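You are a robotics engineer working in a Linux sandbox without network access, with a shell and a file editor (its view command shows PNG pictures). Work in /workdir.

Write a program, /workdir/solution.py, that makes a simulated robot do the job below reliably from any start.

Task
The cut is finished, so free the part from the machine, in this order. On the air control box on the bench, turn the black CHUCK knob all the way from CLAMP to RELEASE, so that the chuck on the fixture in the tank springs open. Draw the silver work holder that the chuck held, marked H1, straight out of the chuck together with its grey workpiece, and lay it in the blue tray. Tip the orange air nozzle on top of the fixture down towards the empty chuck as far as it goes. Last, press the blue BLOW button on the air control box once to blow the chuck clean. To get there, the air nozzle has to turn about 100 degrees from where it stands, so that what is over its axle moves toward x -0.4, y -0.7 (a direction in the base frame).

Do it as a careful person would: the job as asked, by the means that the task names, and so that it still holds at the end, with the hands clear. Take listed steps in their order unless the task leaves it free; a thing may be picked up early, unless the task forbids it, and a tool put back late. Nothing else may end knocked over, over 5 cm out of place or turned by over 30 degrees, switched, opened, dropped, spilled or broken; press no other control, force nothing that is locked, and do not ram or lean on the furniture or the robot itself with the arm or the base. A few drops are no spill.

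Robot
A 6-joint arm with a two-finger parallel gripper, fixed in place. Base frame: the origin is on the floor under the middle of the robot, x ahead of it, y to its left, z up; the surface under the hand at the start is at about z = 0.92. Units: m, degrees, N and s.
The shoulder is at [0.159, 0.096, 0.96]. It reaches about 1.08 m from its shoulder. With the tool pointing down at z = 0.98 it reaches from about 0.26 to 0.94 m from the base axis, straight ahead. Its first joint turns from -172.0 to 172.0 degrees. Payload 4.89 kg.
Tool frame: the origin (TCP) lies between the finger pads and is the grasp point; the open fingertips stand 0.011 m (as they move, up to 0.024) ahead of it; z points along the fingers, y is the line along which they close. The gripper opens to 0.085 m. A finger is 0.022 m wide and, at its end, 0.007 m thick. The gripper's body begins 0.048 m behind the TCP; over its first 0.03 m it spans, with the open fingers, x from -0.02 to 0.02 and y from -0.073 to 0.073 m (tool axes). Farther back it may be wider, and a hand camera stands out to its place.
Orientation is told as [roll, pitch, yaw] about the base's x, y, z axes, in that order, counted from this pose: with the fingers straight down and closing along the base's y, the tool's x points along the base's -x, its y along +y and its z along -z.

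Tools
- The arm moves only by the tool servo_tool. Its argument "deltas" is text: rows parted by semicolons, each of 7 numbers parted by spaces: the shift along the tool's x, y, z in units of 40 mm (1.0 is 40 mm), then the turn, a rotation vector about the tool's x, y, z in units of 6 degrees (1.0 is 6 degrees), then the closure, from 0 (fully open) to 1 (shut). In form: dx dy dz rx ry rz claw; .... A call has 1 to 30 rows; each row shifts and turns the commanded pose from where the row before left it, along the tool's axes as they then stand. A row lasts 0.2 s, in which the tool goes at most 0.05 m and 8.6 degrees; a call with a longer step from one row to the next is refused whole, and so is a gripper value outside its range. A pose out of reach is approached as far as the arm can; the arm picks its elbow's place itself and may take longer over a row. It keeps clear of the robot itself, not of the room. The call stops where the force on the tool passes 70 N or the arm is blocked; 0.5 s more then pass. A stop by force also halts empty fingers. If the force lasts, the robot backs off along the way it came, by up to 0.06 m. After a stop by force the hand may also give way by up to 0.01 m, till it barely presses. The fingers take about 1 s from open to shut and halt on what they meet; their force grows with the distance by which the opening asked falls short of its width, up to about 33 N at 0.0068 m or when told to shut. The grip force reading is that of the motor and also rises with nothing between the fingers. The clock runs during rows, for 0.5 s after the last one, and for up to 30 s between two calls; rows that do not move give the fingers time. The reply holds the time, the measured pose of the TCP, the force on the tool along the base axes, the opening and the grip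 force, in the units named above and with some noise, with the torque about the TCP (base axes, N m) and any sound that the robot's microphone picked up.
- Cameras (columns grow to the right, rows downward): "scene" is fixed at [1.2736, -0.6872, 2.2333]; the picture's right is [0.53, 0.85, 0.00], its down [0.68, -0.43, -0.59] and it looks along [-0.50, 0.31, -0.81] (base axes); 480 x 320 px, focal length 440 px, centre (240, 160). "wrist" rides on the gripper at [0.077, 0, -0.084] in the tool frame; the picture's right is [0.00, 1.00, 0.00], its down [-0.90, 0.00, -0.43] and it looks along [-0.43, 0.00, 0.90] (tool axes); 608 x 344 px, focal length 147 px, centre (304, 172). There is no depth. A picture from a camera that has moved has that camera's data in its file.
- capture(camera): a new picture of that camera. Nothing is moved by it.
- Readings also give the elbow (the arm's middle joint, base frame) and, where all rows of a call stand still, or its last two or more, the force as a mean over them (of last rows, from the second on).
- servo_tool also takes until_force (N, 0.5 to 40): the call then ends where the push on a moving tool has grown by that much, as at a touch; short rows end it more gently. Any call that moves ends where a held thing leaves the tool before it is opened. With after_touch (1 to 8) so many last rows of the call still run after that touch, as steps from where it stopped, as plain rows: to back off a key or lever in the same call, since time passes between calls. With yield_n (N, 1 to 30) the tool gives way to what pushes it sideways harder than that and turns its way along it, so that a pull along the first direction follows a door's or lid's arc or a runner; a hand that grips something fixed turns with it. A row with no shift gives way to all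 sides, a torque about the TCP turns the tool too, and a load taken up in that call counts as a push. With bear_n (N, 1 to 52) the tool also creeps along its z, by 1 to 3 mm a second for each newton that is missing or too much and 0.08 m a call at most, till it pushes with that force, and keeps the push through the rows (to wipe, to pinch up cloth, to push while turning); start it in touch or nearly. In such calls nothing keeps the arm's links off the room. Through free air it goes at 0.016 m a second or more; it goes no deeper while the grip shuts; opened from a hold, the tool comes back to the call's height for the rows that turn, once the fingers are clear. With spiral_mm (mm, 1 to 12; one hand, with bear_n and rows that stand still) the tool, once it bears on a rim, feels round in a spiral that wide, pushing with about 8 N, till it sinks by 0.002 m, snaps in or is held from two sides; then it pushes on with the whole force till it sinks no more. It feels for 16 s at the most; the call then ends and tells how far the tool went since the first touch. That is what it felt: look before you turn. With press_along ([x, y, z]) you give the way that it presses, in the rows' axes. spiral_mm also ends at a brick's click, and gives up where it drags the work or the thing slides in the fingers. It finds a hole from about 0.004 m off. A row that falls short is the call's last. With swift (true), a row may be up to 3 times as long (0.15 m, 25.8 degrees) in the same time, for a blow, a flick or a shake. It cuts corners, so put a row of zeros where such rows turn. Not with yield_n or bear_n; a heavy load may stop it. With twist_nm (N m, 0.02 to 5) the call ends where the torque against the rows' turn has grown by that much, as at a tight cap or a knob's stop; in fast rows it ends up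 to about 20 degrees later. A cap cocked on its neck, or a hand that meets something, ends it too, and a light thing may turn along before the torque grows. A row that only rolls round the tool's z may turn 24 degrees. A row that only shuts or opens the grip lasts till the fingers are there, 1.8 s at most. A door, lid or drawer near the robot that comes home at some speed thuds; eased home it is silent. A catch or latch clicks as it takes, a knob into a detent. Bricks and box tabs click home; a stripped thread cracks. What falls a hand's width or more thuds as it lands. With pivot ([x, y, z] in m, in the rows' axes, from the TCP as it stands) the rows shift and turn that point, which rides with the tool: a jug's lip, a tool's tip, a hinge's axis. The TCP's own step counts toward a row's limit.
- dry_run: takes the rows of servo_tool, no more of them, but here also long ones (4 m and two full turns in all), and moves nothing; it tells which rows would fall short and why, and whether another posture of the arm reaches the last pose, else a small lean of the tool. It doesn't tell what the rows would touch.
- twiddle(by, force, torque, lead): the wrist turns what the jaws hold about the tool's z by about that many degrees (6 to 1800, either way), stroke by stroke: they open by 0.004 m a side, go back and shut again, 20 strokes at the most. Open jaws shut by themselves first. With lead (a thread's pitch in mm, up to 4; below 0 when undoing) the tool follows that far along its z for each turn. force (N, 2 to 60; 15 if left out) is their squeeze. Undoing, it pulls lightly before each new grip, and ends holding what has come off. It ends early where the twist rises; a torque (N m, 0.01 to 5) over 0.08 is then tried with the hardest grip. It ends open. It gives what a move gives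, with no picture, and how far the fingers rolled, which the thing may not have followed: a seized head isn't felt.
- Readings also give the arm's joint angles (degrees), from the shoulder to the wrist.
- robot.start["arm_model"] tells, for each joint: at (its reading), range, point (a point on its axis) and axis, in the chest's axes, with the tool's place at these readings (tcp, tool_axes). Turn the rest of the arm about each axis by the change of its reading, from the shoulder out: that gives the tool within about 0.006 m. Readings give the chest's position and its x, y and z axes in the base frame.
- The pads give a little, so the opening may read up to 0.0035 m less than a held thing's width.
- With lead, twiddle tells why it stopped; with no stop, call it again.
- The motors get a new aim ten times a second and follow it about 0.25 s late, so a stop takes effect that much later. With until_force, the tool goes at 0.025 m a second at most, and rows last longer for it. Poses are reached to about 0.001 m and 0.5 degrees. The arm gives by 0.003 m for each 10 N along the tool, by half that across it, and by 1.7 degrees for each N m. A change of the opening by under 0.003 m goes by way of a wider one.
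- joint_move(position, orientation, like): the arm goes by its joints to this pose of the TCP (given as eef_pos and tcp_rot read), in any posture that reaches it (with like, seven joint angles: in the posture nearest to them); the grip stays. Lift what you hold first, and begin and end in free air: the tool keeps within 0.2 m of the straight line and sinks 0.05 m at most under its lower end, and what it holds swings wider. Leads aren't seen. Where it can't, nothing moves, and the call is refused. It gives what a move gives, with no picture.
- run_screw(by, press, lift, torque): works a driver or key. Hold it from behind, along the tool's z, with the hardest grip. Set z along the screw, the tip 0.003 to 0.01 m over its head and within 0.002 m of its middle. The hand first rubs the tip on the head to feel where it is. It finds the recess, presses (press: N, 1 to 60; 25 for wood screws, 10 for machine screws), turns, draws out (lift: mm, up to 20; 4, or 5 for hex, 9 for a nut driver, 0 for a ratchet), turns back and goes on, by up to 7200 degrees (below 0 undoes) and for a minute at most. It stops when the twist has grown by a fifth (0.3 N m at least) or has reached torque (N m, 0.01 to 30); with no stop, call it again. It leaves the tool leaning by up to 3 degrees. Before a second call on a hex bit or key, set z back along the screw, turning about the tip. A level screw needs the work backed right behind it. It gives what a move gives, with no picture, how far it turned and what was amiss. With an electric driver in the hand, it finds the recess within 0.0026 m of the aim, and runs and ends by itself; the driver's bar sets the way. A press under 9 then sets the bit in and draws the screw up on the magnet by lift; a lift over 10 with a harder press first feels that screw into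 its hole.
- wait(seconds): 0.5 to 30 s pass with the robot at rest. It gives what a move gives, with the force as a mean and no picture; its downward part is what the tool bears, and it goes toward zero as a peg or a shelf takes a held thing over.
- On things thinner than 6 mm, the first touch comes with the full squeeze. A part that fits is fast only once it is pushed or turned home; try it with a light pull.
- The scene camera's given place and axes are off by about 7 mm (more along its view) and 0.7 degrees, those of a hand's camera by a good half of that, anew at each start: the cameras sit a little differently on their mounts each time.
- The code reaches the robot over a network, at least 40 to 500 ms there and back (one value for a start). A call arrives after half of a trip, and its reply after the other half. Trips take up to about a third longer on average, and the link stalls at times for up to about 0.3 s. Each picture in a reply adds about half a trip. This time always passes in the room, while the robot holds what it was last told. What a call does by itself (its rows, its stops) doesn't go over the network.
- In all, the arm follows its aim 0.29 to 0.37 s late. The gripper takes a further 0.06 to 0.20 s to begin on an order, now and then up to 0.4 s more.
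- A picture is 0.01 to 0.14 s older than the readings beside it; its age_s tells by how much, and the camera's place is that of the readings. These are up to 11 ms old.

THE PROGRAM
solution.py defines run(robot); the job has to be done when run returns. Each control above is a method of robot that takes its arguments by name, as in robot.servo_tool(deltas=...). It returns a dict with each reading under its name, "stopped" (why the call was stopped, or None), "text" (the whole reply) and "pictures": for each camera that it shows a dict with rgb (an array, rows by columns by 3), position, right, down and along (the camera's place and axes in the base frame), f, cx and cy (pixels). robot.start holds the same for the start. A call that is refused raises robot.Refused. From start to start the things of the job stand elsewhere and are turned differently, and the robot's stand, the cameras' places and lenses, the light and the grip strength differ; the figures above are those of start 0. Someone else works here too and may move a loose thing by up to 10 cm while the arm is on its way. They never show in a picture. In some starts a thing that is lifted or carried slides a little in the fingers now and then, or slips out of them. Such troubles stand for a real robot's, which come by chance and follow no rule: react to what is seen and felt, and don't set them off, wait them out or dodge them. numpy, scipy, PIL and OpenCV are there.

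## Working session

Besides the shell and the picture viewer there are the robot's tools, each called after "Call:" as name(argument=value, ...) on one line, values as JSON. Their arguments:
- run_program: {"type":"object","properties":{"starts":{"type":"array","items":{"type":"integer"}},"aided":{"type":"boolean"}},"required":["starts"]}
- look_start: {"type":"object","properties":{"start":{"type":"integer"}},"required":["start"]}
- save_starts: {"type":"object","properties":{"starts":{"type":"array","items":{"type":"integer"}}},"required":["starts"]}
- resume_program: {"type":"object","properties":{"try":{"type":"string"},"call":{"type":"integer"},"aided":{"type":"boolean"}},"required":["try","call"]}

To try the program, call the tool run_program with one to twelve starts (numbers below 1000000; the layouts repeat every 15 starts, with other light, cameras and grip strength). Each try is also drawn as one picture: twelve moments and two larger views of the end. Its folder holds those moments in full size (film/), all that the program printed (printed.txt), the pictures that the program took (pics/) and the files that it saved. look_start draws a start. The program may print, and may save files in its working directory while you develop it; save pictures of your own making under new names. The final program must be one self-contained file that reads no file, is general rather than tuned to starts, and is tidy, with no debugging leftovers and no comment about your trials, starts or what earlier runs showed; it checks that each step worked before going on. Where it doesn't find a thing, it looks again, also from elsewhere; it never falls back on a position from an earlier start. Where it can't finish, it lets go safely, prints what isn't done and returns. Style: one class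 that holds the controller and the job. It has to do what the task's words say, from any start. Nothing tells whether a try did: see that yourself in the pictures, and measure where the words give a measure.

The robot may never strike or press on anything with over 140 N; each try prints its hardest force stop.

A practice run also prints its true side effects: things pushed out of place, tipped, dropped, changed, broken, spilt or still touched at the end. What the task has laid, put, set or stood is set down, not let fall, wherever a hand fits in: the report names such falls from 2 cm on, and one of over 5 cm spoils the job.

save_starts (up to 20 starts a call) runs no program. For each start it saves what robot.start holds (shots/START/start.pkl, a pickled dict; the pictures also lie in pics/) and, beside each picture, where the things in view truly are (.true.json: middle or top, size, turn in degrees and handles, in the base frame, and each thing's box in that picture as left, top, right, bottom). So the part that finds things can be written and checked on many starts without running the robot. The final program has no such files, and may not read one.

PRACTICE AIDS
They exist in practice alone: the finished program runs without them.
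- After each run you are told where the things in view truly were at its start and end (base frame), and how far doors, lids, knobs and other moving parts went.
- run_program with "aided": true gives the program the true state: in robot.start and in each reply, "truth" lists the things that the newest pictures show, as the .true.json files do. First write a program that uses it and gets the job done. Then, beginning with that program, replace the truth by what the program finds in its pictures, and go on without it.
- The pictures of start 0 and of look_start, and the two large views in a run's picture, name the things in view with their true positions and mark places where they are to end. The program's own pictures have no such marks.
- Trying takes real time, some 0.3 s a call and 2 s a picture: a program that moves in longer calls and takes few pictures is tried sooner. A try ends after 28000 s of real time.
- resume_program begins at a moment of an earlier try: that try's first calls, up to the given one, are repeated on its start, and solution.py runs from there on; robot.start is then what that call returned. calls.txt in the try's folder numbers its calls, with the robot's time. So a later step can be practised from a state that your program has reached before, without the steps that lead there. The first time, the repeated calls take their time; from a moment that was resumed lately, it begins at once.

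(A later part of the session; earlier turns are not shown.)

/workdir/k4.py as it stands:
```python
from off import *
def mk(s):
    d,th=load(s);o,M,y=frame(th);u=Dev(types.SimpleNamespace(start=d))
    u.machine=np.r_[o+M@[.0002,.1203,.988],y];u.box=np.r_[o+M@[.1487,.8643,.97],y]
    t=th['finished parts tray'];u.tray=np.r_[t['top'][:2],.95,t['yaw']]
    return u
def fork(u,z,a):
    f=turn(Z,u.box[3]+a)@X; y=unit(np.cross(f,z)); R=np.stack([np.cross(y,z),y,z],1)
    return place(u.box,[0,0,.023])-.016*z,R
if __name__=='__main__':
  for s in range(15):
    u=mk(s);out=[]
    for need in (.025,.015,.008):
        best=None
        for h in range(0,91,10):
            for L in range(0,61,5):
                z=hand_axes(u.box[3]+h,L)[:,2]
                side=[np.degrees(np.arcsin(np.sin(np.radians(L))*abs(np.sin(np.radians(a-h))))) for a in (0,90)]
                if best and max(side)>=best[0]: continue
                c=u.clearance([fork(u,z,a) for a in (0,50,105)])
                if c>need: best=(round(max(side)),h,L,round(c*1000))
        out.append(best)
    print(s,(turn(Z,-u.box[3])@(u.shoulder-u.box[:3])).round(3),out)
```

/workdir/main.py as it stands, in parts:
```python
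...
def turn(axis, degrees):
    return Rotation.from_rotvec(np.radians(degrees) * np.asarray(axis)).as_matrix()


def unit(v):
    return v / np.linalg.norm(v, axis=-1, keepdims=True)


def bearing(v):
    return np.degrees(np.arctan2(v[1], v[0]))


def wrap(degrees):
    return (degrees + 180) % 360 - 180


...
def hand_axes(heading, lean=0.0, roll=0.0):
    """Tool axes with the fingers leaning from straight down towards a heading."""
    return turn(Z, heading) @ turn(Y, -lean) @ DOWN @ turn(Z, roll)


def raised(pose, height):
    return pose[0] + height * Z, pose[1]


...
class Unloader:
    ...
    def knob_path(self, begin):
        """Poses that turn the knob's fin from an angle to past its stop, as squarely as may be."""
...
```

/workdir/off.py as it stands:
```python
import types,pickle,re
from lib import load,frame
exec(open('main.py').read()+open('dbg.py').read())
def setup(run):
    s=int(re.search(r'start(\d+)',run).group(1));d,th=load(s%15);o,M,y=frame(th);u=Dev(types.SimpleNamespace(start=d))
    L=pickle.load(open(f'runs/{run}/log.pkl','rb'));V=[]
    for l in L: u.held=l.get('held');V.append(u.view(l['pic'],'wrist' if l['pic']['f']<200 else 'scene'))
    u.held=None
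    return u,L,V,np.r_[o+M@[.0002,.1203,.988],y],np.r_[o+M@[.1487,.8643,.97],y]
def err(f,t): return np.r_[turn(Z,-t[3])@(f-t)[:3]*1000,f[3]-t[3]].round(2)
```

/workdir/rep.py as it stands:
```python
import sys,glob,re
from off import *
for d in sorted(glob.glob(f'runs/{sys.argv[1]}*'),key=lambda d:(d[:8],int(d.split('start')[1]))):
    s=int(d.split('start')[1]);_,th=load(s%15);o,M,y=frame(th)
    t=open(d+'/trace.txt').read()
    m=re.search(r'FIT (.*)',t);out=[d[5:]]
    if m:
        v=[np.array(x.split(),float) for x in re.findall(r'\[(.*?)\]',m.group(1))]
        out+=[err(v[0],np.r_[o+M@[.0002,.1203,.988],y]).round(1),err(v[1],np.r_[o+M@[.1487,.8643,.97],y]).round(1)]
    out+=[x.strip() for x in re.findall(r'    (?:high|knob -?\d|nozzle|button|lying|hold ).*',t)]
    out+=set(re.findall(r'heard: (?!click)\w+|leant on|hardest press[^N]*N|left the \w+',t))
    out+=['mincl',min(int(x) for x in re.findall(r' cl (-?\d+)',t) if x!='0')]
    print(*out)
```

Call:
run_program(starts=[117,114,109,115,108,118])

```text
start 117: the program ran to its end; ended at 219 s after 75 calls; force stops 0; side effects: none; picture: runs/013_start117/film.png
truly, at the start (base frame, m): chuck valve middle [0.024, 0.974, 0.982], turned to 90.0 degrees (shut 0.0, open 90.0); work holder middle [0.53, 0.257, 0.915], turned -101.0 degrees; finished parts tray top [-0.027, 0.718, 0.923], turned 42.0 degrees; air nozzle middle [0.454, 0.342, 0.994], turned to 0.0 degrees (shut 0.0, open 100.0); blow button middle [0.064, 0.921, 0.977], slid to -0.0 (shut 0.0, open 0.005)
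truly, at the end (base frame, m): chuck valve middle [0.022, 0.974, 0.982], turned to -0.0 degrees (shut 0.0, open 90.0); work holder middle [-0.052, 0.695, 0.949], turned 42.0 degrees; finished parts tray top [-0.027, 0.718, 0.923], turned 42.0 degrees; air nozzle middle [0.448, 0.334, 0.981], turned to 100.0 degrees (shut 0.0, open 100.0); blow button middle [0.064, 0.921, 0.977], slid to -0.0 (shut 0.0, open 0.005); metal workpiece middle [0.005, 0.747, 0.949], turned 42.0 degrees; finished parts tray middle [-0.027, 0.718, 0.935], turned 42.0 degrees
truly, parts that move: chuck valve turns from 0 (shut) to 90 (open) degrees: 90 at the start, -0 to 90 on the way, -0 at the end; air nozzle turns from 0 (shut) to 100 (open) degrees: 0 at the start, 0 to 100 on the way, 100 at the end; blow button slides from 0 (shut) to 5 (open) mm: -0 at the start, -0 to 4.3 on the way, -0 at the end; chuck turns from 0 (shut) to 360 (open) degrees: -0 at the start, -0 to -0 on the way, -0 at the end; clamp screw turns from 0 (shut) to 180 (open) degrees: 0 at the start, 0 to 0 on the way, 0 at the end; air supply valve turns from 0 (shut) to 90 (open) degrees: 90 at the start, 90 to 90 on the way, 90 at the end; tank door slides from 0 (shut) to 270 (open) mm: 270 at the start, 270 to 270 on the way, 270 at the end
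OK

start 114: the program ran to its end; ended at 200 s after 71 calls; force stops 0; side effects: none; picture: runs/013_start114/film.png
truly, at the start (base frame, m): chuck valve middle [0.307, 0.762, 0.982], turned to 90.0 degrees (shut 0.0, open 90.0); work holder middle [0.812, 0.045, 0.915], turned -101.0 degrees; finished parts tray top [0.148, 0.511, 0.923], turned -111.0 degrees; air nozzle middle [0.737, 0.13, 0.994], turned to 0.0 degrees (shut 0.0, open 100.0); blow button middle [0.346, 0.709, 0.977], slid to -0.0 (shut 0.0, open 0.005)
truly, at the end (base frame, m): chuck valve middle [0.305, 0.762, 0.982], turned to -0.0 degrees (shut 0.0, open 90.0); work holder middle [0.172, 0.561, 0.949], turned -111.0 degrees; finished parts tray top [0.148, 0.511, 0.923], turned -111.0 degrees; air nozzle middle [0.731, 0.122, 0.981], turned to 100.0 degrees (shut 0.0, open 100.0); blow button middle [0.346, 0.709, 0.977], slid to -0.0 (shut 0.0, open 0.005); metal workpiece middle [0.144, 0.489, 0.949], turned -111.0 degrees; finished parts tray middle [0.148, 0.511, 0.935], turned -111.0 degrees; air supply valve middle [0.245, 0.824, 0.982], turned to 90.0 degrees (shut 0.0, open 90.0)
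truly, parts that move: chuck valve turns from 0 (shut) to 90 (open) degrees: 90 at the start, -0 to 90 on the way, -0 at the end; air nozzle turns from 0 (shut) to 100 (open) degrees: 0 at the start, 0 to 100 on the way, 100 at the end; blow button slides from 0 (shut) to 5 (open) mm: -0 at the start, -0 to 4.8 on the way, -0 at the end; chuck turns from 0 (shut) to 360 (open) degrees: -0 at the start, -0 to -0 on the way, 0 at the end; clamp screw turns from 0 (shut) to 180 (open) degrees: 0 at the start, 0 to 0 on the way, 0 at the end; air supply valve turns from 0 (shut) to 90 (open) degrees: 90 at the start, 90 to 90 on the way, 90 at the end; tank door slides from 0 (shut) to 270 (open) mm: 270 at the start, 270 to 270 on the way, 270 at the end
OK

start 109: the program ran to its end; ended at 188 s after 72 calls; force stops 0; side effects: none; picture: runs/013_start109/film.png
truly, at the start (base frame, m): chuck valve middle [0.832, -0.236, 0.982], turned to 90.0 degrees (shut 0.0, open 90.0); work holder middle [0.115, -0.742, 0.915], turned 169.0 degrees; finished parts tray top [0.406, -0.281, 0.923], turned 131.0 degrees; air nozzle middle [0.201, -0.666, 0.994], turned to 0.0 degrees (shut 0.0, open 100.0); finished parts tray middle [0.406, -0.281, 0.935], turned 131.0 degrees
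truly, at the end (base frame, m): chuck valve middle [0.832, -0.235, 0.982], turned to -0.0 degrees (shut 0.0, open 90.0); work holder middle [0.438, -0.292, 0.949], turned 129.0 degrees; finished parts tray top [0.406, -0.281, 0.923], turned 131.0 degrees; air nozzle middle [0.193, -0.66, 0.981], turned to 100.0 degrees (shut 0.0, open 100.0); blow button middle [0.78, -0.276, 0.977], slid to -0.0 (shut 0.0, open 0.005); metal workpiece middle [0.388, -0.233, 0.949], turned 129.0 degrees; air supply valve middle [0.895, -0.174, 0.982], turned to 90.0 degrees (shut 0.0, open 90.0); finished parts tray middle [0.406, -0.281, 0.935], turned 131.0 degrees; top drawer middle [0.576, -0.177, 0.801], slid to 0.0 (shut 0.0, open 0.42)
truly, parts that move: chuck valve turns from 0 (shut) to 90 (open) degrees: 90 at the start, -0 to 90 on the way, -0 at the end; air nozzle turns from 0 (shut) to 100 (open) degrees: 0 at the start, 0 to 100 on the way, 100 at the end; chuck turns from 0 (shut) to 360 (open) degrees: -0 at the start, -0 to -0 on the way, -0 at the end; clamp screw turns from 0 (shut) to 180 (open) degrees: 0 at the start, 0 to 0 on the way, 0 at the end; air supply valve turns from 0 (shut) to 90 (open) degrees: 90 at the start, 90 to 90 on the way, 90 at the end; top drawer slides from 0 (shut) to 420 (open) mm: 0 at the start, 0 to 0 on the way, 0 at the end; blow button slides from 0 (shut) to 5 (open) mm: -0 at the start, -0 to -0 on the way, -0 at the end; second drawer slides from 0 (shut) to 420 (open) mm: 0 at the start, 0 to 0 on the way, 0 at the end
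OK

start 115: the program ran to its end; ended at 186 s after 75 calls; force stops 0; side effects: none; picture: runs/013_start115/film.png
truly, at the start (base frame, m): chuck valve middle [0.903, -0.166, 0.982], turned to 90.0 degrees (shut 0.0, open 90.0); work holder middle [0.186, -0.671, 0.915], turned 169.0 degrees; finished parts tray top [0.721, -0.034, 0.923], turned 162.0 degrees; air nozzle middle [0.272, -0.595, 0.994], turned to 0.0 degrees (shut 0.0, open 100.0)
truly, at the end (base frame, m): chuck valve middle [0.903, -0.164, 0.982], turned to -0.0 degrees (shut 0.0, open 90.0); work holder middle [0.753, -0.044, 0.949], turned 162.0 degrees; finished parts tray top [0.721, -0.034, 0.923], turned 162.0 degrees; air nozzle middle [0.263, -0.589, 0.981], turned to 100.0 degrees (shut 0.0, open 100.0); blow button middle [0.851, -0.205, 0.977], slid to -0.0 (shut 0.0, open 0.005); metal workpiece middle [0.679, -0.02, 0.949], turned 162.0 degrees; finished parts tray middle [0.721, -0.034, 0.935], turned 162.0 degrees; air supply valve middle [0.965, -0.104, 0.982], turned to 90.0 degrees (shut 0.0, open 90.0)
truly, parts that move: chuck valve turns from 0 (shut) to 90 (open) degrees: 90 at the start, -0 to 90 on the way, -0 at the end; air nozzle turns from 0 (shut) to 100 (open) degrees: 0 at the start, 0 to 100 on the way, 100 at the end; chuck turns from 0 (shut) to 360 (open) degrees: -0 at the start, -0 to -0 on the way, -0 at the end; clamp screw turns from 0 (shut) to 180 (open) degrees: 0 at the start, 0 to 180 on the way, 0 at the end; air supply valve turns from 0 (shut) to 90 (open) degrees: 90 at the start, 90 to 90 on the way, 90 at the end; blow button slides from 0 (shut) to 5 (open) mm: -0 at the start, -0 to -0 on the way,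 -0 at the end; tank door slides from 0 (shut) to 270 (open) mm: 270 at the start, 270 to 270 on the way, 270 at the end
OK

start 108: the program ran to its end; ended at 204 s after 74 calls; force stops 0; side effects: none; picture: runs/013_start108/film.png
truly, at the start (base frame, m): chuck valve middle [0.806, 0.521, 0.982], turned to 90.0 degrees (shut 0.0, open 90.0); work holder middle [0.656, -0.343, 0.915], turned -146.0 degrees; finished parts tray top [0.582, 0.511, 0.923], turned 145.0 degrees; air nozzle middle [0.663, -0.229, 0.994], turned to 0.0 degrees (shut 0.0, open 100.0); blow button middle [0.797, 0.456, 0.977], slid to -0.0 (shut 0.0, open 0.005); chuck middle [0.656, -0.3, 0.915], turned to -0.0 degrees (shut 0.0, open 360.0)
truly, at the end (base frame, m): chuck valve middle [0.805, 0.523, 0.982], turned to -0.0 degrees (shut 0.0, open 90.0); work holder middle [0.555, 0.531, 0.949], turned -35.0 degrees; finished parts tray top [0.582, 0.511, 0.923], turned 145.0 degrees; air nozzle middle [0.653, -0.231, 0.981], turned to 100.0 degrees (shut 0.0, open 100.0); blow button middle [0.797, 0.456, 0.977], slid to -0.0 (shut 0.0, open 0.005); metal workpiece middle [0.618, 0.487, 0.949], turned -35.0 degrees; finished parts tray middle [0.582, 0.511, 0.935], turned 145.0 degrees
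truly, parts that move: chuck valve turns from 0 (shut) to 90 (open) degrees: 90 at the start, -0 to 90 on the way, -0 at the end; air nozzle turns from 0 (shut) to 100 (open) degrees: 0 at the start, 0 to 100 on the way, 100 at the end; blow button slides from 0 (shut) to 5 (open) mm: -0 at the start, -0 to 4.4 on the way, -0 at the end; chuck turns from 0 (shut) to 360 (open) degrees: -0 at the start, -0 to -0 on the way, -0 at the end; clamp screw turns from 0 (shut) to 180 (open) degrees: 0 at the start, 0 to 180 on the way, 0 at the end; air supply valve turns from 0 (shut) to 90 (open) degrees: 90 at the start, 90 to 90 on the way, 90 at the end; tank door slides from 0 (shut) to 270 (open) mm: 270 at the start, 270 to 270 on the way, 270 at the end
OK

start 118: the program ran to its end; ended at 116 s after 36 calls; force stops 1, the hardest at 70 N; side effects: none; picture: runs/013_start118/film.png
truly, at the start (base frame, m): chuck valve middle [0.806, 0.671, 0.982], turned to 90.0 degrees (shut 0.0, open 90.0); work holder middle [0.656, -0.193, 0.915], turned -146.0 degrees; finished parts tray top [0.559, 0.404, 0.923], turned 99.0 degrees; air nozzle middle [0.663, -0.079, 0.994], turned to 0.0 degrees (shut 0.0, open 100.0); blow button middle [0.797, 0.606, 0.977], slid to -0.0 (shut 0.0, open 0.005)
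truly, at the end (base frame, m): chuck valve middle [0.805, 0.672, 0.982], turned to -0.0 degrees (shut 0.0, open 90.0); work holder middle [0.656, -0.196, 0.913], turned -92.0 degrees; finished parts tray top [0.559, 0.404, 0.923], turned 99.0 degrees; air nozzle middle [0.663, -0.079, 0.994], turned to 0.0 degrees (shut 0.0, open 100.0); blow button middle [0.797, 0.606, 0.977], slid to -0.0 (shut 0.0, open 0.005); finished parts tray middle [0.559, 0.404, 0.935], turned 99.0 degrees
truly, parts that move: chuck valve turns from 0 (shut) to 90 (open) degrees: 90 at the start, -0 to 90 on the way, -0 at the end; air nozzle turns from 0 (shut) to 100 (open) degrees: 0 at the start, 0 to 0 on the way, 0 at the end; blow button slides from 0 (shut) to 5 (open) mm: -0 at the start, -0 to -0 on the way, -0 at the end; chuck turns from 0 (shut) to 360 (open) degrees: -0 at the start, -0 to -0 on the way, -0 at the end; clamp screw turns from 0 (shut) to 180 (open) degrees: 0 at the start, 0 to 0 on the way, 0 at the end; air supply valve turns from 0 (shut) to 90 (open) degrees: 90 at the start, 90 to 90 on the way, 90 at the end
['fter the stop); the commanded pose is now the measured one. Not done: turn the CHUCK knob to RELEASE; draw the holder out of the chuck; lay the holder in the tray; tip the air nozzle down; press BLOW.']
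```

```bash
cd /workdir && python3 rep.py 013; cut -c1-300 runs/013_start118/trace.txt
```

```text
013_start108 [-0.7  1.4 -1.   0.1] [-0.5  0.1  0.   0.1] knob 91 88 91 high 0.0003 True lying [0.593 0.504] 57 room 0.013 nozzle 97 mincl 15
013_start109 [-0.7  1.1 -1.1  0.1] [-0.4  0.4 -0.6  0.1] knob 90 90 90 high 0.0176 True lying [ 0.408 -0.257] -138 room 0.009 nozzle 98 mincl 13
013_start114 [-0.1  1.  -1.   0. ] [-0.1 -0.1 -0.3  0.1] knob 90 90 90 high 0.0018 True lying [0.155 0.517] -21 room 0.013 nozzle 97 mincl 23
013_start115 [-0.5  0.8 -0.5 -0. ] [-0.4  0.1  0.2 -0.1] knob 88 88 88 high 0.0007 True lying [ 0.707 -0.03 ] -108 room 0.012 nozzle 98 mincl 14
013_start117 [-1.3  1.2 -0.6  0.2] [-1.2  0.2 -0.2  0. ] knob 91 91 89 high 0.0048 True lying [-0.018  0.726] 132 room 0.015 nozzle 97 mincl 16
013_start118 [-0.7  1.1 -0.9  0.1] [ 0.2 -0.3 -0.3 -0. ] mincl 8
6.3 [-22.6, -46.0, 141.3] e [-2.6, 4.0, 1.3] 0.1 lean 0 cl 30 F [0.4, 0.0, -0.4] Tz -0.02 w 0.0854 0.0
    pic 0
10.8 [2.3, -43.4, 78.0] e [2.3, -3.4, -2.0] 0.2 lean 0 cl 93 F [0.1, -0.1, -0.0] Tz -0.01 w 0.0854 0.0
    pic 1
20.8 [2.8, 20.6, 81.1] e [2.8, 0.6, 1.1] 0.1 lean 0 cl 62 F [0.4, -0.3, -0.6] Tz 0.03 w 0.0854 0.0
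    pic 2
25.7 [-1.1, -60.0, 78.5] e [-1.1, -0.0, -1.5] 0.1 lean 0 cl 57 F [0.4, -0.0, -0.6] Tz -0.03 w 0.0854 0.1
    pic 3
    fit_machine True [ 0.6552 -0.0722  0.9881  0.2393]
36.2 [-102.2, -0.6, 119.5] e [-2.2, -0.6, -0.5] 0.5 lean 25 cl 22 F [0.9, 0.3, 0.1] Tz -0.01 w 0.0854 0.0
    pic 4
    fit_box True [0.8057 0.6713 0.9693 0.274 ]
46.7 [-20.8, -0.3, 112.1] e [-0.8, -0.3, 2.1] 0.3 lean 45 cl 24 F [0.7, 0.8, 0.1] Tz -0.02 w 0.0854 0.0
    pic 5
57.6 [-20.4, -1.2, 86.2] e [-0.4, -1.2, -3.8] 0.5 lean 40 cl 24 F [0.7, 0.3, 0.3] Tz 0.02 w 0.0854 0.0
    pic 6
68.9 [-17.8, 1.6, 112.6] e [2.2, 1.6, 2.6] 0.4 lean 45 cl 24 F [0.6, 0.4, 0.5] Tz -0.02 w 0.0854 0.0
    pic 7
    fit_box True [ 0.8049  0.671   0.9697 -0.026 ]
    fit_machine True [ 0.6555 -0.0716  0.9871  0.0669]
    FIT [ 0.6555 -0.0716  0.9871  0.0669] [ 0.8049  0.671   0.9697 -0.026 ] [-0.0047 -0.0027 -0.0006 -0.0919  0.1066  0.3139] [  0.5545   0.3876   0.95   -81.    ]
80.3 [-9.9, -1.3, 97.2] e [0.2, 0.9, 0.2] 0.1 lean 50 cl 21 F [0.3, 0.7, 0.5] Tz 0.02 w 0.0854 0.0
82.8 [-9.9, -1.3, 97.5] e [0.2, 0.9, 0.5] 0.2 lean 50 cl 0 F [-0.1, 0.0, -0.0] Tz -0.01 w 0.0231 0.1
86.9 [-11.9, -2.8, 36.2] e [-1.8, -0.6, -0.8] 0.3 lean 50 cl 30 F [-0.3, -0.1, -0.2] Tz 0.02 w 0.0231 0.1
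88.7 [-10.5, -3.2, 37.8] e [-0.4, -1.0, 0.8] 0.2 lean 50 cl 30 F [-0.1, -0.1, 0.1] Tz -0.01 w 0.0231 0.0
90.4 [-9.6, -1.7, 36.8] e [0.5, 0.5, -0.2] 0.2 lean 50 cl 30 F [-0.4, 0.1, 0.3] Tz 0.0 w 0.0231 0.1
92.5 [-9.9, -3.0, 36.4] e [-0.3, -1.3, -0.4] 1.2 lean 50 cl 0 F [-1.3, -3.5, -0.1] Tz 0.25 w 0.0115 24.2
97.2 [-12.4, 2.1, 39.7] e [-3.0, 4.5, 1.2] 0.7 lean 43 cl 21 F [-3.3, 10.3, 0.2] Tz -0.13 w 0.0151 23.9
100.0 [-15.0, 0.4, 41.3] e [-5.6, 3.6, 2.3] 0.5 lean 40 cl 16 F [-11.4, 4.0, 1.3] Tz -0.17 w 0.0151 24.3 heard: click
102.2 [-17.4, 0.2, 46.5] e [-8.0, 3.4, 7.5] 0.6 lean 40 cl 0 F [-13.3, -3.9, 7.8] Tz 0.01 w 0.0147 1.1 stops so far: 1, the hardest at 70 N stopped in row 1: the force on the tool passed its limit at 70 N (the readings are from after the stop)
Stopped, as a move was stopped: stopped in row 1: the force on the tool passed its limit at 70 N (the readings are from after the stop); the commanded pose is now the measured one. Not done: turn the CHUCK knob to RELEASE; draw the holder out of the chuck; lay the holder in the tray; tip the air noz
104.8 [-17.7, 0.3, 45.7] e [-0.3, 0.1, -0.8] 0.1 lean 40 cl 0 F [-0.1, -0.1, 0.2] Tz -0.02 w 0.0729 0.1 stops so far: 1, the hardest at 70 N
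107.6 [-18.3, 0.5, 155.7] e [-0.6, 0.2, -0.0] 0.0 lean 40 cl 8 F [-0.1, 0.1, 0.2] Tz 0.0 w 0.0729 0.1 stops so far: 1, the hardest at 70 N
109.7 [-18.3, 0.5, 155.8] e [-0.6, 0.2, 0.1] 0.0 lean 40 cl 0 F [-0.0, -0.2, 0.0] Tz 0.0 w 0.0851 0.1 stops so far: 1, the hardest at 70 N
113.6 [-155.3, 479.0, 243.3] e [-0.9, -0.0, 0.4] 0.2 lean 0 cl 19 F [-0.8, -0.8, 0.3] Tz 0.0 w 0.0851 0.2 stops so far: 1, the hardest at 70 N
115.3 [-155.3, 479.0, 243.5] e [-0.9, -0.0, 0.6] 0.2 lean 0 cl 0 F [0.0, -0.3, 0.0] Tz 0.02 w 0.0851 0.1 stops so far: 1, the hardest at 70 N
```

View /workdir/runs/013_start118/film.png

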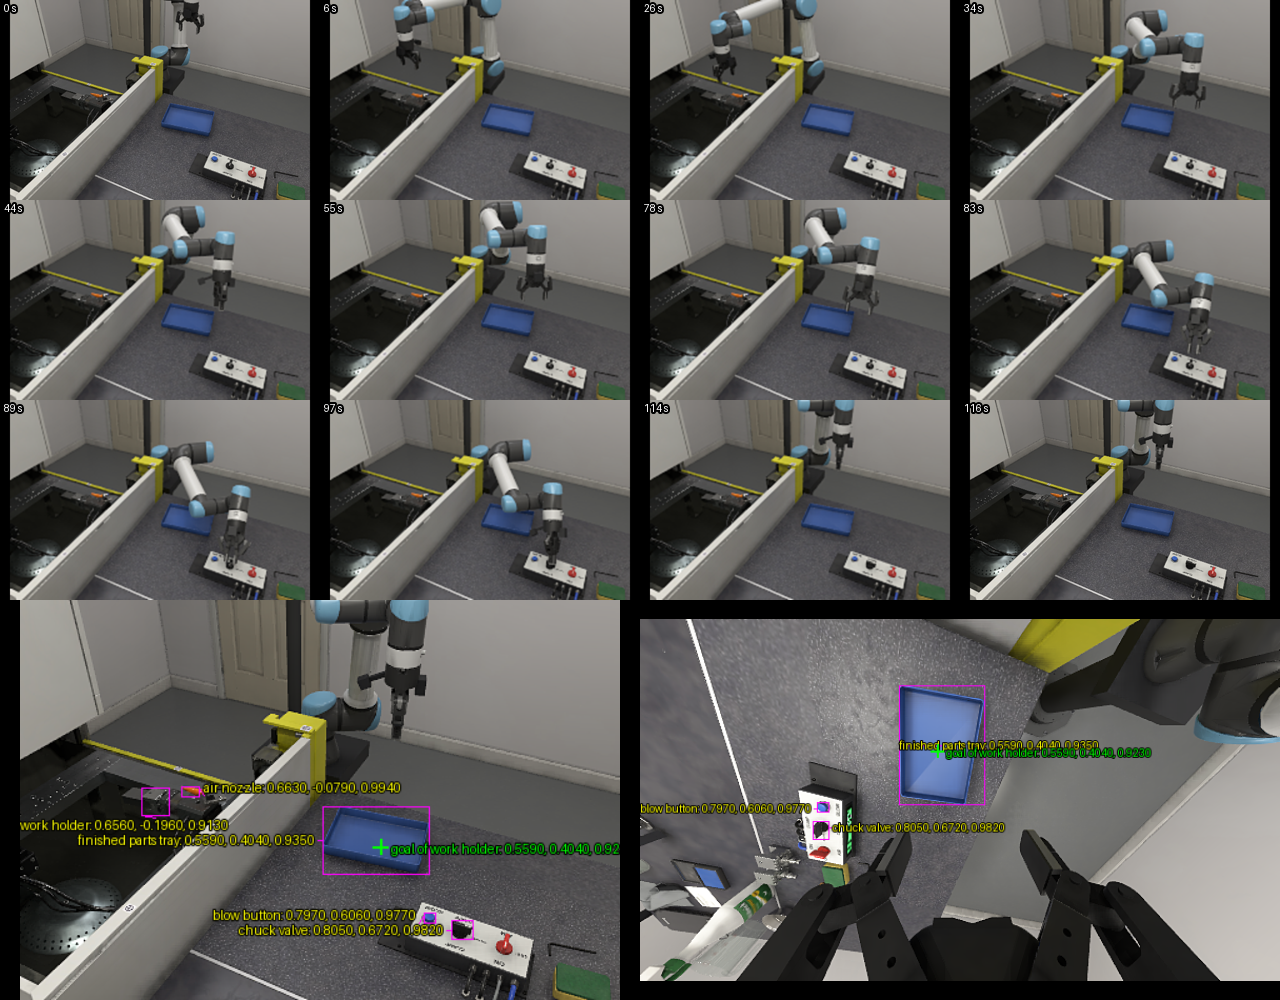

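```bash
cd /workdir && for r in 012_start13 010_start13 012_start8 012_start14 012_start12 011_start5 011_start1; do echo $r; grep -B4 -A6 -m1 "click" runs/$r/trace.txt | grep -v "^    " | cut -c1-170; done; for r in 108 109 114 115 117; do echo $r; grep -B3 -A3 -m1 "click" runs/013_start$r/trace.txt | cut -c1-170; done
```

```text
012_start13
47.0 [-8.7, -2.1, 37.2] e [1.3, 0.1, 0.2] 0.1 lean 50 cl 30 F [0.1, 0.1, -0.4] T [0.02, -0.04, 0.01] w 0.0243 0.0
48.3 [-10.3, -1.6, 37.2] e [-0.2, 0.6, 0.2] 0.3 lean 50 cl 30 F [-0.4, -0.1, 0.1] T [0.03, -0.03, 0.02] w 0.0243 0.1
50.0 [-10.2, -3.1, 36.8] e [0.1, -1.5, -0.4] 1.1 lean 50 cl 0 F [-1.7, -4.4, 0.0] T [-0.71, 0.26, -0.01] w 0.0114 36.1
55.1 [-12.7, 1.8, 39.8] e [-3.4, 4.1, 1.3] 1.7 lean 43 cl 22 F [-3.8, 8.9, 0.2] T [0.61, 0.31, -0.14] w 0.0155 35.6
57.9 [-14.8, 0.4, 41.2] e [-5.4, 3.6, 2.2] 1.8 lean 40 cl 16 F [-10.2, 7.0, 2.3] T [0.47, 0.44, -0.38] w 0.0168 35.7 heard: click
61.0 [-15.9, -0.0, 43.4] e [-6.5, 3.2, 4.4] 2.4 lean 40 cl 0 F [-2.4, -0.6, 1.5] T [-0.02, -0.01, -0.01] w 0.0238 0.1
62.9 [-10.6, -4.4, 99.5] e [-1.2, -1.2, 0.5] 0.2 lean 40 cl 19 F [0.0, 0.1, 0.3] T [0.0, 0.0, -0.02] w 0.0238 0.2
65.0 [-10.5, -4.5, 99.4] e [-1.1, -1.3, 0.4] 0.2 lean 40 cl 0 F [-0.1, 0.0, -0.0] T [0.01, -0.01, 0.06] w 0.085 0.1
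66.9 [-20.1, 0.8, 109.4] e [-0.1, 0.8, -0.6] 0.3 lean 45 cl 22 F [-0.0, -0.4, 0.2] T [-0.0, -0.01, 0.0] w 0.085 0.0
010_start13
012_start8
48.5 [-9.4, 0.4, 95.3] e [0.8, 0.4, 0.0] 0.3 lean 50 cl 0 F [0.2, 0.2, 0.3] T [0.0, 0.0, -0.05] w 0.0241 0.0
50.8 [-10.4, 0.4, 35.5] e [-0.1, 0.4, 0.2] 0.3 lean 50 cl 30 F [0.0, 0.0, -0.1] T [0.01, 0.0, 0.0] w 0.0241 0.0
52.8 [-10.4, 0.2, 35.5] e [0.0, -0.1, 0.0] 0.0 lean 50 cl 0 F [0.1, -0.2, -0.0] T [-0.01, -0.11, 0.01] w 0.0085 22.7
57.3 [-7.8, -2.1, 39.1] e [-1.0, 1.8, 1.2] 0.9 lean 36 cl 31 F [-1.4, 1.4, 3.3] T [0.28, 0.23, -0.26] w 0.0132 24.2
60.2 [-6.7, -4.0, 39.6] e [-1.6, 2.0, 1.5] 1.3 lean 35 cl 15 F [-1.6, 3.3, 4.1] T [0.37, 0.3, -0.51] w 0.018 23.4 heard: click
62.9 [-6.7, -3.9, 39.7] e [-1.6, 2.1, 1.6] 1.0 lean 35 cl 0 F [0.1, 0.0, 0.1] T [0.01, 0.01, 0.02] w 0.0237 0.0
64.8 [-5.6, -5.3, 95.6] e [-0.5, 0.7, -2.5] 0.3 lean 35 cl 14 F [-0.1, 0.1, -0.2] T [-0.03, 0.01, 0.0] w 0.0237 0.0
67.3 [-5.4, -5.4, 95.7] e [-0.4, 0.6, -2.4] 0.4 lean 35 cl 0 F [0.0, 0.1, -0.1] T [0.06, 0.0, -0.03] w 0.085 0.0
69.7 [-19.4, -0.4, 111.1] e [0.6, -0.4, 1.1] 0.4 lean 40 cl 18 F [-0.0, -0.2, 0.2] T [0.0, -0.03, -0.01] w 0.085 0.0
012_start14
47.3 [-8.7, 0.1, 38.1] e [0.6, 0.1, 1.8] 0.3 lean 45 cl 24 F [-0.1, -0.1, -0.0] T [0.01, 0.0, 0.0] w 0.0237 0.1
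48.5 [-9.2, -1.0, 35.6] e [0.2, -1.0, -0.7] 0.4 lean 45 cl 24 F [0.1, -0.1, -0.2] T [0.01, 0.03, 0.0] w 0.0237 0.1
50.4 [-9.2, -0.3, 35.6] e [-0.1, 0.6, 0.0] 0.2 lean 45 cl 0 F [0.6, 2.0, 0.4] T [0.06, 0.42, -0.02] w 0.009 34.4
55.0 [-6.3, -2.2, 37.8] e [0.0, 1.7, -0.3] 1.3 lean 35 cl 24 F [0.2, 2.5, 2.2] T [0.59, 0.16, -0.28] w 0.0133 34.0
56.9 [-6.3, -2.8, 38.2] e [-1.3, 3.2, 0.1] 13.6 lean 35 cl 15 F [-0.1, 4.0, 2.3] T [0.28, 0.25, -0.37] w 0.0139 33.3 heard: click stopped in row 7: the torque grew by the
58.9 [-6.2, -2.6, 38.3] e [0.1, 0.1, 0.1] 0.1 lean 34 cl 0 F [0.4, 0.4, 0.6] T [0.02, -0.02, 0.03] w 0.0236 0.0
60.5 [-6.6, -4.8, 96.3] e [-0.3, -2.0, -1.9] 1.1 lean 34 cl 15 F [-0.4, 0.1, 0.0] T [-0.03, -0.01, 0.01] w 0.0236 0.0
62.6 [-6.6, -4.9, 96.4] e [-0.3, -2.1, -1.8] 1.1 lean 34 cl 0 F [0.0, 0.1, 0.1] T [0.01, -0.03, 0.01] w 0.085 0.0
64.9 [-19.3, -0.2, 111.8] e [0.7, -0.2, 1.8] 0.3 lean 40 cl 19 F [0.1, -0.4, 0.2] T [0.0, -0.01, -0.01] w 0.085 0.0
012_start12
34.7 [-11.0, 0.9, 35.4] e [-0.7, 0.9, 0.8] 0.2 lean 50 cl 28 F [0.1, 0.3, -0.2] T [0.01, 0.01, 0.03] w 0.0232 0.1
36.1 [-10.1, -0.2, 34.6] e [0.1, -0.2, -0.0] 0.1 lean 50 cl 28 F [-0.2, -0.4, 0.1] T [-0.01, 0.01, -0.02] w 0.0235 0.2
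38.0 [-10.1, -0.4, 34.5] e [-0.0, -0.1, -0.1] 0.1 lean 50 cl 0 F [-0.1, -0.6, 0.2] T [0.01, 0.03, -0.02] w 0.0088 21.5
42.4 [-6.3, -3.3, 38.2] e [-0.5, 1.2, 0.7] 0.7 lean 35 cl 29 F [-2.2, 5.2, 1.8] T [0.4, 0.16, -0.22] w 0.0129 21.9
45.2 [-4.0, -5.3, 38.7] e [-0.4, 1.4, 1.2] 1.2 lean 35 cl 20 F [1.6, 5.8, 3.4] T [0.34, 0.3, -0.53] w 0.0177 22.0 heard: click
47.8 [-4.0, -5.2, 38.8] e [-0.4, 1.5, 1.3] 1.2 lean 35 cl 0 F [0.3, 0.2, 0.1] T [-0.0, -0.01, -0.02] w 0.0232 0.0
49.7 [-3.5, -7.0, 95.1] e [0.2, -0.3, -2.4] 0.3 lean 35 cl 22 F [0.4, 0.6, 0.8] T [0.01, 0.01, 0.0] w 0.0232 0.0
52.1 [-3.4, -7.1, 95.6] e [0.2, -0.4, -1.9] 0.2 lean 35 cl 0 F [-0.0, -0.1, -0.1] T [0.01, -0.0, 0.01] w 0.0853 0.1
54.6 [-19.4, 0.6, 111.0] e [0.6, 0.6, 1.0] 0.2 lean 35 cl 23 F [0.2, -0.0, 0.1] T [-0.0, -0.03, 0.0] w 0.0853 0.1
011_start5
47.4 [-8.4, -1.3, 96.5] e [1.7, 0.9, -0.0] 0.2 lean 50 cl 0 F [-0.1, 0.2, -0.1] T [0.01, 0.02, 0.02] w 0.0235 0.1
49.5 [-10.5, -2.3, 36.4] e [-0.4, -0.1, -0.1] 0.3 lean 50 cl 30 F [-0.2, -0.3, 0.1] T [0.03, 0.0, 0.0] w 0.0235 0.0
51.4 [-10.3, -3.6, 36.5] e [0.2, -1.3, 0.1] 1.1 lean 50 cl 0 F [-0.8, -2.5, 0.2] T [-0.62, 0.43, 0.2] w 0.0114 39.0
57.0 [-10.0, -2.3, 39.0] e [-2.1, 2.1, 0.8] 1.5 lean 41 cl 31 F [-4.2, 7.6, 3.6] T [0.76, 0.37, -0.15] w 0.0144 39.1
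59.2 [-10.7, -2.6, 39.9] e [-3.6, 3.4, 1.4] 10.3 lean 40 cl 21 F [2.0, 4.1, 3.8] T [0.07, 0.27, -0.24] w 0.0153 39.0 heard: click stopped in row 8: the torque grew by the
62.9 [-10.6, -2.4, 40.2] e [0.1, 0.2, 0.3] 1.2 lean 40 cl 0 F [0.2, 0.4, 0.4] T [0.02, 0.02, 0.0] w 0.024 0.1
64.8 [-11.2, -3.6, 99.9] e [-0.5, -1.0, 0.0] 0.4 lean 40 cl 18 F [-0.1, -0.0, 0.0] T [-0.0, 0.06, 0.02] w 0.024 0.0
67.3 [-11.1, -3.3, 100.4] e [-0.4, -0.7, 0.5] 0.4 lean 40 cl 0 F [-0.0, 0.1, -0.1] T [0.01, -0.02, -0.01] w 0.0852 0.2
69.6 [-19.9, 0.5, 108.4] e [0.1, 0.5, -1.6] 0.3 lean 45 cl 20 F [-0.1, -0.1, -0.0] T [0.05, 0.0, 0.01] w 0.0852 0.1
011_start1
45.7 [-10.1, -0.5, 96.6] e [0.2, -0.5, -0.3] 0.3 lean 50 cl 0 F [-0.0, 0.1, 0.1] T [0.01, 0.02, 0.01] w 0.0242 0.1
47.8 [-10.4, -0.1, 36.6] e [-0.1, -0.1, -0.3] 0.2 lean 50 cl 28 F [0.2, 0.3, -0.0] T [-0.03, -0.0, 0.0] w 0.0242 0.1
49.9 [-10.4, -0.2, 36.7] e [-0.1, -0.1, 0.1] 0.5 lean 50 cl 0 F [0.1, -0.3, 0.2] T [-0.14, 0.14, 0.08] w 0.0086 44.0
55.1 [-7.3, -4.2, 38.8] e [-0.9, 1.9, 0.2] 1.4 lean 42 cl 30 F [-4.0, 1.3, 0.1] T [0.51, 0.59, -0.21] w 0.0127 43.7
57.2 [-7.5, -5.6, 39.8] e [-3.2, 3.1, 1.9] 13.2 lean 45 cl 19 F [-1.0, 4.1, 0.0] T [0.14, 0.38, -0.29] w 0.0134 43.5 heard: click stopped in row 7: the torque grew by the
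59.6 [-7.3, -6.2, 39.0] e [0.3, -0.6, -0.8] 0.5 lean 43 cl 0 F [-0.3, 0.5, 0.3] T [0.01, -0.03, 0.02] w 0.0243 0.0
61.7 [-7.2, -6.8, 98.7] e [0.4, -1.2, -1.1] 0.5 lean 43 cl 20 F [0.4, -0.7, 0.1] T [-0.04, 0.06, 0.0] w 0.0243 0.0
64.2 [-7.2, -6.8, 98.6] e [0.4, -1.2, -1.2] 0.5 lean 43 cl 0 F [-0.1, -0.1, -0.1] T [0.02, 0.01, -0.02] w 0.0854 0.1
66.8 [-20.2, 0.1, 109.5] e [-0.2, 0.1, -0.5] 0.2 lean 40 cl 22 F [0.1, -0.6, 0.1] T [0.01, -0.03, 0.03] w 0.0854 0.2
108
65.1 [-3.2, -0.9, 35.5] e [0.3, -0.9, -0.3] 0.2 lean 20 cl 31 F [-0.1, 0.3, 0.2] Tz 0.01 w 0.0243 0.1
67.1 [-2.7, -0.3, 35.5] e [0.5, 0.6, 0.0] 0.2 lean 20 cl 0 F [0.3, 1.6, 0.4] Tz 0.01 w 0.0086 38.4
71.5 [-0.8, -4.1, 35.5] e [0.3, -0.2, -0.1] 1.1 lean 22 cl 31 F [6.7, 1.2, 0.2] Tz -0.32 w 0.0086 39.0
73.5 [-0.1, -5.6, 35.3] e [0.4, 0.5, 0.6] 15.5 lean 30 cl 32 F [0.7, 0.3, 0.6] Tz -0.54 w 0.0095 38.7 heard: click stopped in row 7: the torque grew by the amount asked
75.0 [-0.2, -5.5, 35.4] e [-0.1, 0.1, 0.1] 1.1 lean 26 cl 0 F [0.2, 0.0, 0.3] Tz -0.02 w 0.024 0.0
76.8 [-1.5, -4.7, 95.0] e [-1.4, 0.9, -0.3] 1.1 lean 26 cl 15 F [0.2, -0.8, 0.6] Tz 0.0 w 0.024 0.0
79.0 [-1.4, -4.9, 95.0] e [-1.3, 0.7, -0.3] 1.1 lean 26 cl 0 F [-0.1, -0.2, 0.1] Tz 0.02 w 0.085 0.0
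109
63.2 [1.3, -0.2, 36.3] e [-0.7, -0.2, 0.3] 0.4 lean 0 cl 44 F [0.1, 0.0, 0.2] Tz 0.02 w 0.0241 0.1
65.1 [1.3, 0.3, 36.2] e [-0.1, 0.5, -0.1] 0.1 lean 0 cl 0 F [0.1, 1.5, 0.2] Tz -0.11 w 0.0087 31.8
69.5 [0.8, 0.9, 36.1] e [0.2, -1.0, 0.1] 0.7 lean 0 cl 44 F [-1.3, 0.8, -0.4] Tz -0.2 w 0.0091 31.6
71.5 [0.4, 0.7, 36.0] e [0.9, -1.2, 0.0] 13.9 lean 0 cl 44 F [-0.6, -1.4, -0.6] Tz -0.53 w 0.0091 31.9 heard: click stopped in row 7: the torque grew by the amount asked
73.0 [0.5, 0.8, 36.0] e [0.1, 0.1, 0.0] 1.0 lean 0 cl 0 F [-0.1, -0.1, -0.2] Tz -0.05 w 0.0237 0.1
74.9 [0.6, 1.6, 94.4] e [0.2, 0.9, -1.6] 1.0 lean 0 cl 26 F [0.8, 0.8, 0.2] Tz -0.01 w 0.024 0.0
77.1 [0.6, 1.9, 95.5] e [0.2, 1.2, -0.5] 1.0 lean 0 cl 0 F [0.2, -0.1, -0.0] Tz 0.02 w 0.0848 0.1
114
64.1 [1.6, 0.5, 35.1] e [-0.4, 0.5, -0.9] 0.0 lean 0 cl 48 F [-0.4, -0.0, 0.2] Tz -0.03 w 0.0237 0.0
66.2 [1.6, -0.2, 35.0] e [-0.0, -0.7, -0.1] 0.1 lean 0 cl 0 F [-0.3, -2.1, 0.4] Tz -0.03 w 0.0089 43.8
70.7 [0.3, 1.4, 35.2] e [-0.3, -0.5, -0.8] 0.4 lean 0 cl 48 F [-3.7, -1.3, -1.1] Tz -0.23 w 0.0094 43.7
72.8 [-0.1, 1.5, 35.2] e [0.4, -0.4, -0.8] 13.8 lean 0 cl 48 F [-2.3, -0.6, -0.2] Tz -0.45 w 0.0094 43.3 heard: click stopped in row 7: the torque grew by the amount aske
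74.7 [-0.2, 1.4, 35.2] e [-0.1, -0.1, 0.0] 0.5 lean 0 cl 0 F [-0.3, -0.2, -0.1] Tz -0.01 w 0.0236 0.1
76.8 [-0.2, 1.4, 95.4] e [-0.1, -0.1, 0.2] 0.5 lean 0 cl 30 F [-0.4, -0.3, 0.0] Tz -0.03 w 0.0236 0.2
79.2 [-0.2, 1.4, 95.4] e [-0.1, -0.1, 0.2] 0.5 lean 0 cl 0 F [-0.0, -0.2, 0.0] Tz -0.01 w 0.0847 0.1
115
61.5 [-0.1, 0.1, 36.0] e [0.7, 0.1, 0.3] 0.4 lean 10 cl 38 F [-0.2, -0.1, 0.1] Tz -0.01 w 0.0234 0.1
63.4 [-0.1, -0.1, 35.9] e [0.1, -0.2, -0.1] 0.1 lean 10 cl 0 F [-0.3, -0.8, 0.2] Tz 0.05 w 0.0088 34.6
67.6 [-0.2, 0.3, 36.1] e [0.4, 0.3, 0.3] 1.0 lean 8 cl 34 F [1.2, 0.8, 0.4] Tz -0.21 w 0.009 35.2
69.5 [-0.4, -0.2, 35.9] e [0.6, 0.6, 0.2] 14.1 lean 10 cl 33 F [0.4, 1.5, 1.6] Tz -0.39 w 0.009 34.0 heard: click stopped in row 7: the torque grew by the amount asked
71.0 [-0.6, -0.2, 35.8] e [-0.1, -0.0, -0.1] 1.0 lean 8 cl 0 F [0.3, 0.5, 0.0] Tz 0.02 w 0.0238 0.0
72.6 [-0.5, 0.0, 95.8] e [-0.1, 0.2, -0.1] 1.0 lean 8 cl 14 F [0.6, 0.3, -0.4] Tz 0.01 w 0.0238 0.0
74.7 [-0.5, -0.1, 95.9] e [-0.1, 0.1, 0.0] 1.0 lean 8 cl 0 F [0.0, 0.1, -0.1] Tz 0.01 w 0.0848 0.0
117
74.9 [-10.1, -0.2, 36.9] e [0.1, -0.2, 1.1] 0.2 lean 50 cl 24 F [0.1, 0.0, 0.3] Tz 0.0 w 0.023 0.0
77.2 [-10.1, -0.0, 37.0] e [0.1, 0.2, 0.1] 0.0 lean 50 cl 0 F [0.3, 0.6, 0.3] Tz -0.05 w 0.0088 23.1
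81.6 [-7.4, -4.3, 39.3] e [-1.3, 1.1, 1.1] 0.8 lean 38 cl 20 F [-2.8, 3.5, 4.1] Tz -0.17 w 0.0128 23.1
84.4 [-6.0, -6.4, 39.9] e [-2.0, 1.3, 2.1] 1.2 lean 40 cl 19 F [-2.4, 4.5, 6.6] Tz -0.36 w 0.0168 22.4 heard: click
87.0 [-6.0, -6.4, 40.0] e [-2.0, 1.3, 2.2] 1.5 lean 40 cl 0 F [-0.0, 0.2, 0.2] Tz 0.01 w 0.0245 0.2
89.1 [-3.0, -8.5, 96.0] e [1.0, -0.8, -1.8] 0.4 lean 40 cl 27 F [-0.2, 0.1, -0.4] Tz -0.03 w 0.0245 0.0
91.5 [-3.0, -8.5, 95.8] e [1.0, -0.8, -2.0] 0.4 lean 40 cl 0 F [-0.0, 0.2, -0.0] Tz 0.0 w 0.0855 0.0grep: runs/010_start13/trace.txt: No such file or directory
```

```bash
cd /workdir && grep -n -A42 "def knob_path" p3.py p2.py | cut -d- -f3- | head -70
```

```text
p3.py:4:    def knob_path(self, begin):
        """Poses that turn the knob's fin from an angle to past its stop, as squarely as may be."""
        def pose(angle, along):
            fin = turn(Z, self.box[3] + angle) @ X
            across = unit(np.cross(fin, along))
            axes = np.stack([np.cross(across, along), across, along], axis=1)
            return self.box[:3] + 0.002 * fin + 0.02 * Z - 0.016 * along, axes

        def squarest(angle):
            face = turn(Z, self.box[3] + min(angle, 90)) @ Y
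            ways = [hand_axes(self.box[3] + heading, lean)[:, 2]
                    for heading in range(0, 91, 10) for lean in range(0, 51, 5)]
            ways.sort(key=lambda along: abs(along @ face) + 0.6 * np.hypot(*along[:2]))
            return self.choose(ways, lambda along: [raised(pose(angle, along), height)
                                                    for height in (0, 0.06)], room=0.015)

        angles = np.linspace(begin, KNOB_TURN + 14, 27)
        ways = unit(np.linspace(squarest(angles[0]), squarest(angles[-1]), len(angles)))
        path = [pose(angle, along) for angle, along in zip(angles, ways)]
        corners = [[x * TIP[0], y * 0.019, TIP[2]] for x in (-1, 1) for y in (-1, 1)]
        lowest = min(p[2] + (corners @ axes[2]).min() for p, axes in path)
        return [raised(stage, max(0, self.box[2] + 0.006 - lowest)) for stage in path]

    def turn_knob(self):
        angle = 0
        for _ in range(4):
            path = self.knob_path(angle)
            self.travel(raised(path[0], 0.06))
            self.grip(0.72)
            self.settle(path[0])
            self.grip(1.0)
            if self.reading["width"] > 0.004 and not self.follow(path[1:19], twist_nm=1.2):
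                self.follow(path[19:], twist_nm=0.4)
            self.dbg('torque', self.reading['wrist_torque']); self.look()
            self.grip(0.72)
            p, axes = self.aim
            self.follow([(p - 0.015 * axes[:, 2], axes), (p + 0.06 * Z, axes)], step=0.015)
            self.grip(0.0)
            angle = self.knob_angle(self.look_from(self.over_box(-0.02, 0.11, -95)))
            self.dbg('knob', angle)
            if angle > KNOB_TURN - 8:
                return
        raise RuntimeError(f"the knob stands at about {angle} degrees")
```

```bash
cd /workdir && cat > k8.py <<'E'
from k7 import *
for s in range(15):
    u=mk(s);P=u.knob_path(0)
    f=lambda p:(round(wrap(bearing(p[1][:,2])-u.box[3])),round(np.degrees(np.arccos(-p[1][2,2]))),round(np.degrees(np.arcsin(p[1][2,1]))))
    print(s,(turn(Z,-u.box[3])@(u.shoulder-u.box[:3])).round(2)[:2],[f(P[i]) for i in (0,6,13,20,26)],why(u,[P[0],P[13],P[-1],raised(P[-1],.06)]))
for s in (13,5):
  u=mk(s);self=u
  def pose(angle, along):
    fin = turn(Z, self.box[3] + angle) @ X
    across = unit(np.cross(fin, along))
    axes = np.stack([np.cross(across, along), across, along], axis=1)
    return self.box[:3] + 0.002 * fin + 0.025 * Z - 0.016 * along, axes
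  for L in (35,40,50,60,65):
    print(L,*['%d%s'%(a,b[:7]) for a,b in why(u,[pose(95,hand_axes(u.box[3]+h,L)[:,2]) for h in range(0,91,10)])])
E
python3 k8.py
```

```text
0 [-0.71 -0.58] [(0, 25, 0), (20, 21, -2), (50, 20, -1), (76, 24, -2), (90, 30, -8)] [(34, 'reach'), (36, 'reach'), (32, 'reach'), (18, 'reach')]
1 [-0.81 -0.58] [(0, 50, 0), (13, 45, -11), (33, 42, -16), (55, 42, -21), (70, 45, -29)] [(29, 'reach'), (41, 'reach'), (22, 'elbow-0'), (18, 'reach')]
2 [-0.81 -0.56] [(0, 45, 0), (14, 41, -8), (35, 39, -13), (56, 41, -20), (70, 45, -29)] [(29, 'reach'), (41, 'reach'), (33, 'reach'), (23, 'reach')]
3 [-0.74 -0.52] [(0, 20, 0), (24, 17, 0), (56, 19, 1), (78, 24, -1), (90, 30, -8)] [(31, 'reach'), (34, 'reach'), (33, 'reach'), (18, 'reach')]
4 [-0.71 -0.38] [(45, 0, 0), (45, 0, 0), (45, 0, 0), (45, 0, 0), (45, 0, 0)] [(44, 'reach'), (44, 'reach'), (45, 'reach'), (27, 'reach')]
5 [-0.79 -0.62] [(10, 50, 12), (18, 47, -7), (28, 43, -21), (40, 41, -29), (50, 40, -34)] [(31, 'reach'), (33, 'reach'), (23, 'elbow-0'), (17, 'reach')]
6 [-0.79 -0.42] [(10, 15, 3), (26, 14, 1), (45, 15, -2), (60, 17, -6), (70, 20, -12)] [(30, 'reach'), (32, 'reach'), (33, 'reach'), (17, 'reach')]
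7 [-0.76 -0.61] [(0, 45, 0), (13, 40, -9), (33, 37, -14), (54, 37, -18), (70, 40, -25)] [(31, 'reach'), (41, 'reach'), (20, 'elbow-0'), (23, 'elbow-0')]
8 [-0.76 -0.63] [(0, 50, 0), (10, 44, -13), (25, 39, -20), (44, 35, -23), (60, 35, -26)] [(30, 'reach'), (36, 'reach'), (16, 'elbow-0'), (14, 'reach')]
9 [-0.71 -0.36] [(-45, 0, 0), (-45, 0, 0), (-45, 0, 0), (-45, 0, 0), (-45, 0, 0)] [(48, 'reach'), (48, 'reach'), (49, 'reach'), (31, 'reach')]
10 [-0.71 -0.48] [(0, 10, 0), (16, 8, -1), (40, 8, -2), (64, 8, -2), (80, 10, -4)] [(38, 'reach'), (36, 'reach'), (34, 'reach'), (17, 'reach')]
11 [-0.79 -0.42] [(10, 15, 3), (26, 14, 1), (45, 15, -2), (60, 17, -6), (70, 20, -12)] [(31, 'reach'), (32, 'reach'), (33, 'reach'), (18, 'reach')]
12 [-0.66 -0.71] [(0, 50, 0), (12, 44, -11), (31, 39, -16), (53, 38, -19), (70, 40, -25)] [(25, 'elbow-0'), (23, 'elbow-0'), (18, 'elbow-0'), (26, 'elbow-0')]
13 [-0.74 -0.67] [(10, 50, 12), (14, 47, -11), (19, 45, -28), (25, 42, -36), (30, 40, -39)] [(30, 'reach'), (26, 'elbow-0'), (16, 'elbow-0'), (19, 'elbow-0')]
14 [-0.76 -0.63] [(0, 50, 0), (10, 44, -13), (25, 39, -20), (44, 35, -23), (60, 35, -26)] [(30, 'reach'), (36, 'reach'), (16, 'elbow-0'), (14, 'reach')]
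35 -6reach 5reach 13reach 10elbow-0 4elbow-0 -4elbow-0 -14elbow-0 -25elbow-0 -23elbow-0 -27elbow-0
40 3reach 15reach 22elbow-0 16elbow-0 11elbow-0 4elbow-0 -6elbow-0 -20elbow-0 -37elbow-0 -32elbow-0
50 16reach 31reach 29elbow-0 24elbow-0 18elbow-0 11elbow-0 3elbow-0 -10elbow-0 -29elbow-0 -53elbow-0
60 24reach 40reach 30elbow-0 21elbow-0 14elbow-0 6elbow-0 -4elbow-0 -17elbow-0 -34elbow-0 -58elbow-0
65 24reach 29w2-5 27w2-5 18elbow-0 9elbow-0 -1elbow-0 -12elbow-0 -26elbow-0 -43elbow-0 -66elbow-0
35 -6reach 4reach 12reach 16reach 17reach 16reach 8elbow-0 3reach -8reach -22reach
40 4reach 15reach 23reach 28reach 29reach 23elbow-0 8elbow-0 -6elbow-0 -7elbow-0 -14reach
50 18reach 31reach 41reach 47reach 40elbow-0 27elbow-0 11elbow-0 -7elbow-0 -24elbow-0 -23elbow-0
60 26reach 41reach 42ball1-5 43ball1-5 36elbow-0 20elbow-0 3elbow-0 -16elbow-0 -33elbow-0 -36elbow-0
65 27reach 28w2-5 26w2-5 26w2-5 26w2-5 14elbow-0 -5elbow-0 -24elbow-0 -37elbow-0 -40elbow-0
```

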